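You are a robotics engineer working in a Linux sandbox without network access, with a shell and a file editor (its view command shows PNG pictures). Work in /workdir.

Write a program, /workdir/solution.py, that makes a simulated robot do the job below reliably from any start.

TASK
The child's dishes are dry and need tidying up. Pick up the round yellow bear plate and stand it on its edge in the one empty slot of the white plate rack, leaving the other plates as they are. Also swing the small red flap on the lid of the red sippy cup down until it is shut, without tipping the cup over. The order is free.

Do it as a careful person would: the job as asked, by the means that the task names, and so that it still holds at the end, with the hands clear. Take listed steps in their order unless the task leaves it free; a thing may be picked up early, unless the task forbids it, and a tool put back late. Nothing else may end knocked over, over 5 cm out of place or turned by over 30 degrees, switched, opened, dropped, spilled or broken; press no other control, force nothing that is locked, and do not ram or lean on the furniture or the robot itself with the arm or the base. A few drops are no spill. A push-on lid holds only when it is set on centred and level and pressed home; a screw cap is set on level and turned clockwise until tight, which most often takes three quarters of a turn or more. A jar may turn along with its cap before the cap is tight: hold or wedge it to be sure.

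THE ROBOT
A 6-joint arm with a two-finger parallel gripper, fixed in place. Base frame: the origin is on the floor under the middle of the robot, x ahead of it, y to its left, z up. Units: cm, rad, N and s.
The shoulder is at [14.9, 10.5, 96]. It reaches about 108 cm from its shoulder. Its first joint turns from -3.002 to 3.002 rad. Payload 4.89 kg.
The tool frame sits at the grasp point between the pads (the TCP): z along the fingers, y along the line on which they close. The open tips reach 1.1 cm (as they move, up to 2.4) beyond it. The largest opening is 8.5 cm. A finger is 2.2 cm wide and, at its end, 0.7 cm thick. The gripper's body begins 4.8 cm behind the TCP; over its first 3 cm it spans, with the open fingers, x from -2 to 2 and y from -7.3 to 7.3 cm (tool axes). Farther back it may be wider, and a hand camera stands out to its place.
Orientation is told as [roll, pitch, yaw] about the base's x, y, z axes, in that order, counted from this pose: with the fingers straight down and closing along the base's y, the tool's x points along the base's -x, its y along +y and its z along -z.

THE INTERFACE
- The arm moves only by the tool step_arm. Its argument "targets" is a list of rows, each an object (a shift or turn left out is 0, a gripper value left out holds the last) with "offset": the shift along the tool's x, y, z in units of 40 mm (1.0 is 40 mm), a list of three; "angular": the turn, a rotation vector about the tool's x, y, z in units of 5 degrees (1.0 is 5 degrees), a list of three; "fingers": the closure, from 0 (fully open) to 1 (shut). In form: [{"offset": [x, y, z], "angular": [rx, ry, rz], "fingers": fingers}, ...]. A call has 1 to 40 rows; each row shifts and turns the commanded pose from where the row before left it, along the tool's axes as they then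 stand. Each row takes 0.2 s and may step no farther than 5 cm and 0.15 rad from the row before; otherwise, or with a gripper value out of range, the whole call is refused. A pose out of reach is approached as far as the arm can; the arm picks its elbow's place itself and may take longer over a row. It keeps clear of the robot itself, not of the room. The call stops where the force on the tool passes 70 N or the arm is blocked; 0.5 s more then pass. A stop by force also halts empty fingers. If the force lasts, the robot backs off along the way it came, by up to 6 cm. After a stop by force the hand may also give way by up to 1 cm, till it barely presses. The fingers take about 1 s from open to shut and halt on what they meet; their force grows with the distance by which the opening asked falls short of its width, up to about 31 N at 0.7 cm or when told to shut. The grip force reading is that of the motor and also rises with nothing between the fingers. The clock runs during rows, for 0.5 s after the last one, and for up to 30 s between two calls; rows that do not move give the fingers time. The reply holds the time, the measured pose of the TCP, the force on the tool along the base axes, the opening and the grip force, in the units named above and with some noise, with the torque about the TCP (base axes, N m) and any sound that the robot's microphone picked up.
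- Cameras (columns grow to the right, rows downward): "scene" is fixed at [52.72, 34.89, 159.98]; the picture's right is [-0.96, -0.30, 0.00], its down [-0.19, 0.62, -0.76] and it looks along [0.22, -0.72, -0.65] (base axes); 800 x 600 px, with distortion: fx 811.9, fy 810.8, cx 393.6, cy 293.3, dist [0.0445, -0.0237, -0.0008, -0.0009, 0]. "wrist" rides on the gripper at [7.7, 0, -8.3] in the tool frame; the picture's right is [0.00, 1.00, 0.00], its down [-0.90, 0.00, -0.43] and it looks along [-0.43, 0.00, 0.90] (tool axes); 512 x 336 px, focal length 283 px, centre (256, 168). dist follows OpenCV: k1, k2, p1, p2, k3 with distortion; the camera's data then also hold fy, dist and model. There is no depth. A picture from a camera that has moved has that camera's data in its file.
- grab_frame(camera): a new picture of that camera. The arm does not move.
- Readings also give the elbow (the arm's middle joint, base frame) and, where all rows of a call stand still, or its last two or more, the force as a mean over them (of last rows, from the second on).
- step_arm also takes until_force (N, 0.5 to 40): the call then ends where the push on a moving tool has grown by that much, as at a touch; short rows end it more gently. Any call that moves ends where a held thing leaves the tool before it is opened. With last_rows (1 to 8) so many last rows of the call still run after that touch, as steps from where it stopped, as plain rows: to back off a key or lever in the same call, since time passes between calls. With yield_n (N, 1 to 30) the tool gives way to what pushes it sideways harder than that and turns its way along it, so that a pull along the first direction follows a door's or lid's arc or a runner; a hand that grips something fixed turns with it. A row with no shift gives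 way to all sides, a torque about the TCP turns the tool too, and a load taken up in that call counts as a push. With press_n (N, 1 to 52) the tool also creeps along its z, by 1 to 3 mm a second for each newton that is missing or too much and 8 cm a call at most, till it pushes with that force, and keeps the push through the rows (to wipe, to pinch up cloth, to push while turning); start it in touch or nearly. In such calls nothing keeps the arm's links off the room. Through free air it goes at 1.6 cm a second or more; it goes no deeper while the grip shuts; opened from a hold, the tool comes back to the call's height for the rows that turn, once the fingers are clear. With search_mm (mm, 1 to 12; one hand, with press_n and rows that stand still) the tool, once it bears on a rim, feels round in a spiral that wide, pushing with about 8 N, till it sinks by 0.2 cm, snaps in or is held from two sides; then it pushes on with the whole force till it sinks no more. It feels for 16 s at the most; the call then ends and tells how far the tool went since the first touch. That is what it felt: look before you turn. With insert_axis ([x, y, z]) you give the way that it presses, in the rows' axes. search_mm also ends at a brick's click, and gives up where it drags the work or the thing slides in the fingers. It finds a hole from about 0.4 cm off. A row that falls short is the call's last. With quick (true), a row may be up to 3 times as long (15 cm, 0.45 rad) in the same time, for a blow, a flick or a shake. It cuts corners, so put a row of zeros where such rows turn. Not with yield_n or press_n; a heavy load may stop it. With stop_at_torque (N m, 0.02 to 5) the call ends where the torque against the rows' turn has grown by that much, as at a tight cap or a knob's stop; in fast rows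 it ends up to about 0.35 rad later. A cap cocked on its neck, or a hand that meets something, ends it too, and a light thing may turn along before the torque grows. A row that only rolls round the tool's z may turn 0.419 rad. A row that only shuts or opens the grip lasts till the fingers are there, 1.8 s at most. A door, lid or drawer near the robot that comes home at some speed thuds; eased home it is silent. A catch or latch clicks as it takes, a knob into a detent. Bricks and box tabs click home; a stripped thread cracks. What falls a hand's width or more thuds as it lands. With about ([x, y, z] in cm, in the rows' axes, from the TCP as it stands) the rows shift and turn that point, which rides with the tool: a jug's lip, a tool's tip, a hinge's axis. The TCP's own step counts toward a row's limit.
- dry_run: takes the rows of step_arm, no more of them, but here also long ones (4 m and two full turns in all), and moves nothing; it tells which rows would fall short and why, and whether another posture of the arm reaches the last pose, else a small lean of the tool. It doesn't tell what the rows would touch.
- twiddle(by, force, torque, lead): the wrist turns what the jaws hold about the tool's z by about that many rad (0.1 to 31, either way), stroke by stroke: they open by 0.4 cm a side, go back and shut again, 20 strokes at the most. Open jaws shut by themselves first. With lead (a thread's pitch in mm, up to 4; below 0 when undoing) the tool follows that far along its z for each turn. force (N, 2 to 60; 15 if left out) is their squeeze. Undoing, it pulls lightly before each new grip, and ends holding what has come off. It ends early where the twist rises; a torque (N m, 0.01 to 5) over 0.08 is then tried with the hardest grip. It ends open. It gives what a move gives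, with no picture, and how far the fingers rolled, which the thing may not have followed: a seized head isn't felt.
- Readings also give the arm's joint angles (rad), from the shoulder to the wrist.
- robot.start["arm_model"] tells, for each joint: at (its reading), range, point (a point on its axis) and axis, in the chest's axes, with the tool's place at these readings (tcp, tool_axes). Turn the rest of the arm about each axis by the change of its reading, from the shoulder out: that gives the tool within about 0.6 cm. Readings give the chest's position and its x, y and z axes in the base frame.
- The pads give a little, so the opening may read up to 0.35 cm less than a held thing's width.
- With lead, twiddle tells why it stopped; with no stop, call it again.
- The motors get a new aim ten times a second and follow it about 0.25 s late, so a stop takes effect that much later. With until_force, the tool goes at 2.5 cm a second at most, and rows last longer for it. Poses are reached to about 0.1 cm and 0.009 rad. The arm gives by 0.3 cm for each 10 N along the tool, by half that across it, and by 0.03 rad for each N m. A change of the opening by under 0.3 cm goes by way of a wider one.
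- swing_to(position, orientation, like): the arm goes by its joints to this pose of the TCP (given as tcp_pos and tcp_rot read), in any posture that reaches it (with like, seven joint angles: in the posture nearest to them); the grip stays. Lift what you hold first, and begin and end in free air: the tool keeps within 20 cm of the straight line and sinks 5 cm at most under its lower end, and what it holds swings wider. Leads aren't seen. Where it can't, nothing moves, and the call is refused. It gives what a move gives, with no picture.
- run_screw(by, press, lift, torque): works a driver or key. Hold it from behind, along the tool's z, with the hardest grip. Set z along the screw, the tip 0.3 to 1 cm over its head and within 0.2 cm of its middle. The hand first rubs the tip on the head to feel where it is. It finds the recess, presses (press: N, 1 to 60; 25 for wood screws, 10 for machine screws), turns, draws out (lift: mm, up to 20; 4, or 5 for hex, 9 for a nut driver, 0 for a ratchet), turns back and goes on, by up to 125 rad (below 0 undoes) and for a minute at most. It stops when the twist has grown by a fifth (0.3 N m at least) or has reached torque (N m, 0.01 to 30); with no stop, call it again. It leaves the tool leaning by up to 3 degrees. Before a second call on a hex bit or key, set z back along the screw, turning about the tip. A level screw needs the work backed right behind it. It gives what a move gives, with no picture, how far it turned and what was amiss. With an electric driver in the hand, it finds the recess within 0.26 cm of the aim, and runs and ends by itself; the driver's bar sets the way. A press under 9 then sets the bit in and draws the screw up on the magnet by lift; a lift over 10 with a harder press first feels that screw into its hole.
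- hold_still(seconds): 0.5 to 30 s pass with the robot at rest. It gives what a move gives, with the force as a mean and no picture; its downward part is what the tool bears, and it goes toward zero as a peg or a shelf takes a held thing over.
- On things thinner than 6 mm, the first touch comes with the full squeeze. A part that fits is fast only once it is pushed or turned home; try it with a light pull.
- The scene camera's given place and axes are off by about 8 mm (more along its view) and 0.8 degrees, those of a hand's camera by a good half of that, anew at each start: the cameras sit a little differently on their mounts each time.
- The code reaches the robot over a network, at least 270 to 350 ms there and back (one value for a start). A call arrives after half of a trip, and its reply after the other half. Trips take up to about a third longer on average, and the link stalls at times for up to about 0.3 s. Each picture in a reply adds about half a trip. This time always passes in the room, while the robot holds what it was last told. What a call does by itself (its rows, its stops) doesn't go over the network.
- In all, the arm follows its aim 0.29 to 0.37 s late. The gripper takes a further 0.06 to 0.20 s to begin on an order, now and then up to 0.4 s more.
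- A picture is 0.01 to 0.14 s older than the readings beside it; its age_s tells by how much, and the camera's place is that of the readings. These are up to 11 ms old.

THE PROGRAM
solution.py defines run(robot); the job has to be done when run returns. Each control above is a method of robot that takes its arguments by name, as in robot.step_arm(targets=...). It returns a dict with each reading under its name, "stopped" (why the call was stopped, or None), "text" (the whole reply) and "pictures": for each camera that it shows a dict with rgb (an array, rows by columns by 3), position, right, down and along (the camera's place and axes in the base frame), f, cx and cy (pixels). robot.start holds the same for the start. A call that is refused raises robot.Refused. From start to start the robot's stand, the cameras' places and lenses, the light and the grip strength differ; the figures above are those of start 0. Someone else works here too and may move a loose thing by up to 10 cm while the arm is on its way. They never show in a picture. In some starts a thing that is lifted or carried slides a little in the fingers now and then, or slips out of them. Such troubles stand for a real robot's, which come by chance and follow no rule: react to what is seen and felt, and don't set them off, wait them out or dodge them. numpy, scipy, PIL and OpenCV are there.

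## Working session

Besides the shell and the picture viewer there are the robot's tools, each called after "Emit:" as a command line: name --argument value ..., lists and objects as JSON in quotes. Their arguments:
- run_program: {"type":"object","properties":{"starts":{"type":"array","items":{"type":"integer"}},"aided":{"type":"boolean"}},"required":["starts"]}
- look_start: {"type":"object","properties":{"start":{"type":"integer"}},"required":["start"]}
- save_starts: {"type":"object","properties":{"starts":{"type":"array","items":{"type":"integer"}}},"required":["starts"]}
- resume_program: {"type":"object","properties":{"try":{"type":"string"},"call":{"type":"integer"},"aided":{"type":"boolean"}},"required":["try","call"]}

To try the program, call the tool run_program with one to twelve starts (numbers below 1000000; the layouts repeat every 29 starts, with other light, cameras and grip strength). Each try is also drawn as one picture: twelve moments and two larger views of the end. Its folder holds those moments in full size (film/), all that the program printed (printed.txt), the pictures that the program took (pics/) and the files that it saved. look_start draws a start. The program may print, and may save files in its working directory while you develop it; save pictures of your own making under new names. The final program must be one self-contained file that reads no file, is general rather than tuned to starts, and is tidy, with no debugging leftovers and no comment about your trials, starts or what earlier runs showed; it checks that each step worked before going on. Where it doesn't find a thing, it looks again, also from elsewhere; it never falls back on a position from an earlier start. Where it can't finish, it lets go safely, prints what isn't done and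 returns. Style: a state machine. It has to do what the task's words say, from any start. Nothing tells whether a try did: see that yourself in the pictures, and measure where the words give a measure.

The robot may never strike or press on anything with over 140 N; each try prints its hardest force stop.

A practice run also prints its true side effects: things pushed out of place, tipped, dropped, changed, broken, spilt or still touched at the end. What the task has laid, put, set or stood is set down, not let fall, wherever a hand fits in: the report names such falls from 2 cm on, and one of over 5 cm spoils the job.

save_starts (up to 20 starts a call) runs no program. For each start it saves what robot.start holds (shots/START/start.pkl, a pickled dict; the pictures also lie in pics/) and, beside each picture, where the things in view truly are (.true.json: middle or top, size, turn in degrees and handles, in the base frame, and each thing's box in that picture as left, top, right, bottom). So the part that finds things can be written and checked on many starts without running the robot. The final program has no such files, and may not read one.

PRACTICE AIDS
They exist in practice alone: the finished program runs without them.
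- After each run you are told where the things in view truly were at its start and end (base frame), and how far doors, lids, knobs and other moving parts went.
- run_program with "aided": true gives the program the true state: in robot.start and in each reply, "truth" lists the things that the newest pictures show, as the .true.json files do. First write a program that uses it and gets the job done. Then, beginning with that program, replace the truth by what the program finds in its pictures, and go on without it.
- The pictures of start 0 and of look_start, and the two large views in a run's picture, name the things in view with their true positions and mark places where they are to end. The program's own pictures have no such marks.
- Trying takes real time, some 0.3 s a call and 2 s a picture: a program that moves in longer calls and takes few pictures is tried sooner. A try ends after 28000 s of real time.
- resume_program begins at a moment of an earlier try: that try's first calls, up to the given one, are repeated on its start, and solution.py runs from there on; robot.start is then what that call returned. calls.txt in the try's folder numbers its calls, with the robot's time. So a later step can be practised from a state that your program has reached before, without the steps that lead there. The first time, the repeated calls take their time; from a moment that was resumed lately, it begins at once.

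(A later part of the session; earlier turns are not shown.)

View /workdir/tmp/ends_037.png

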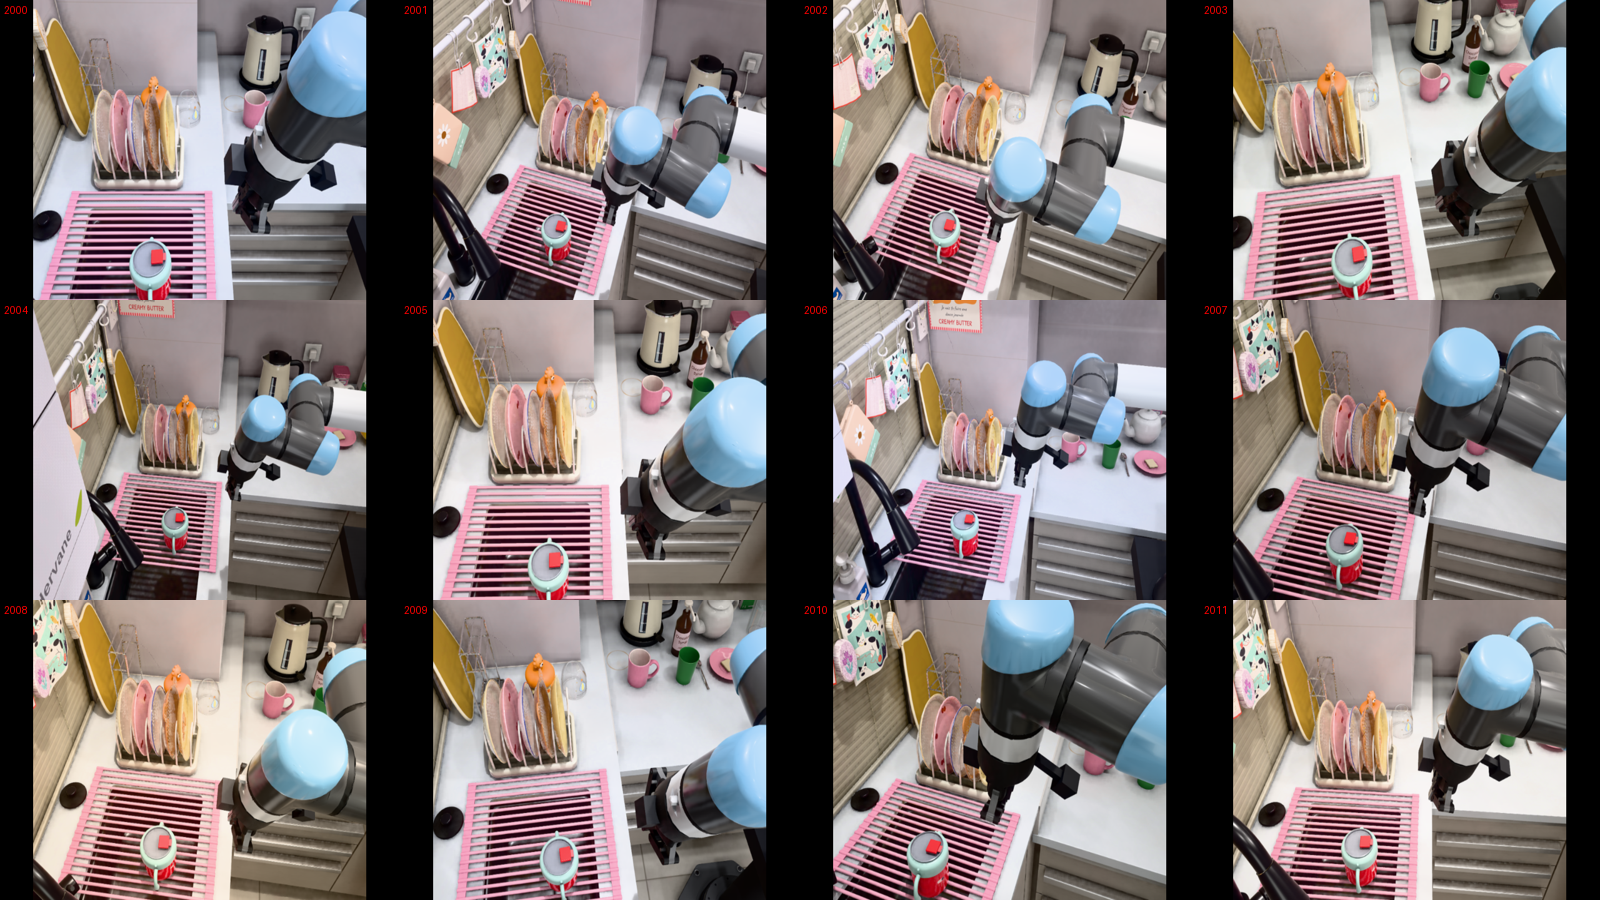

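```bash
cd /workdir && md5sum solution.py clean.py tmp/final_v5.py && wc -l solution.py && python3 -m py_compile solution.py && echo compiled && grep -nE "open\(|pickle|truth|imwrite|np\.load|np\.save" solution.py; ls -d */ ; ls runs tries 2>/dev/null | tail -15
```

```text
2907b8a0066003d5f90abbe8053d2b14  solution.py
2907b8a0066003d5f90abbe8053d2b14  clean.py
2907b8a0066003d5f90abbe8053d2b14  tmp/final_v5.py
1165 solution.py
compiled
__pycache__/
pics/
runs/
shots/
src/
src_regrip/
src_v1/
src_v2/
src_v4/
src_v5/
start0/
tmp/
035_start217
035_start41
036_start216
037_start2000
037_start2001
037_start2002
037_start2003
037_start2004
037_start2005
037_start2006
037_start2007
037_start2008
037_start2009
037_start2010
037_start2011
```

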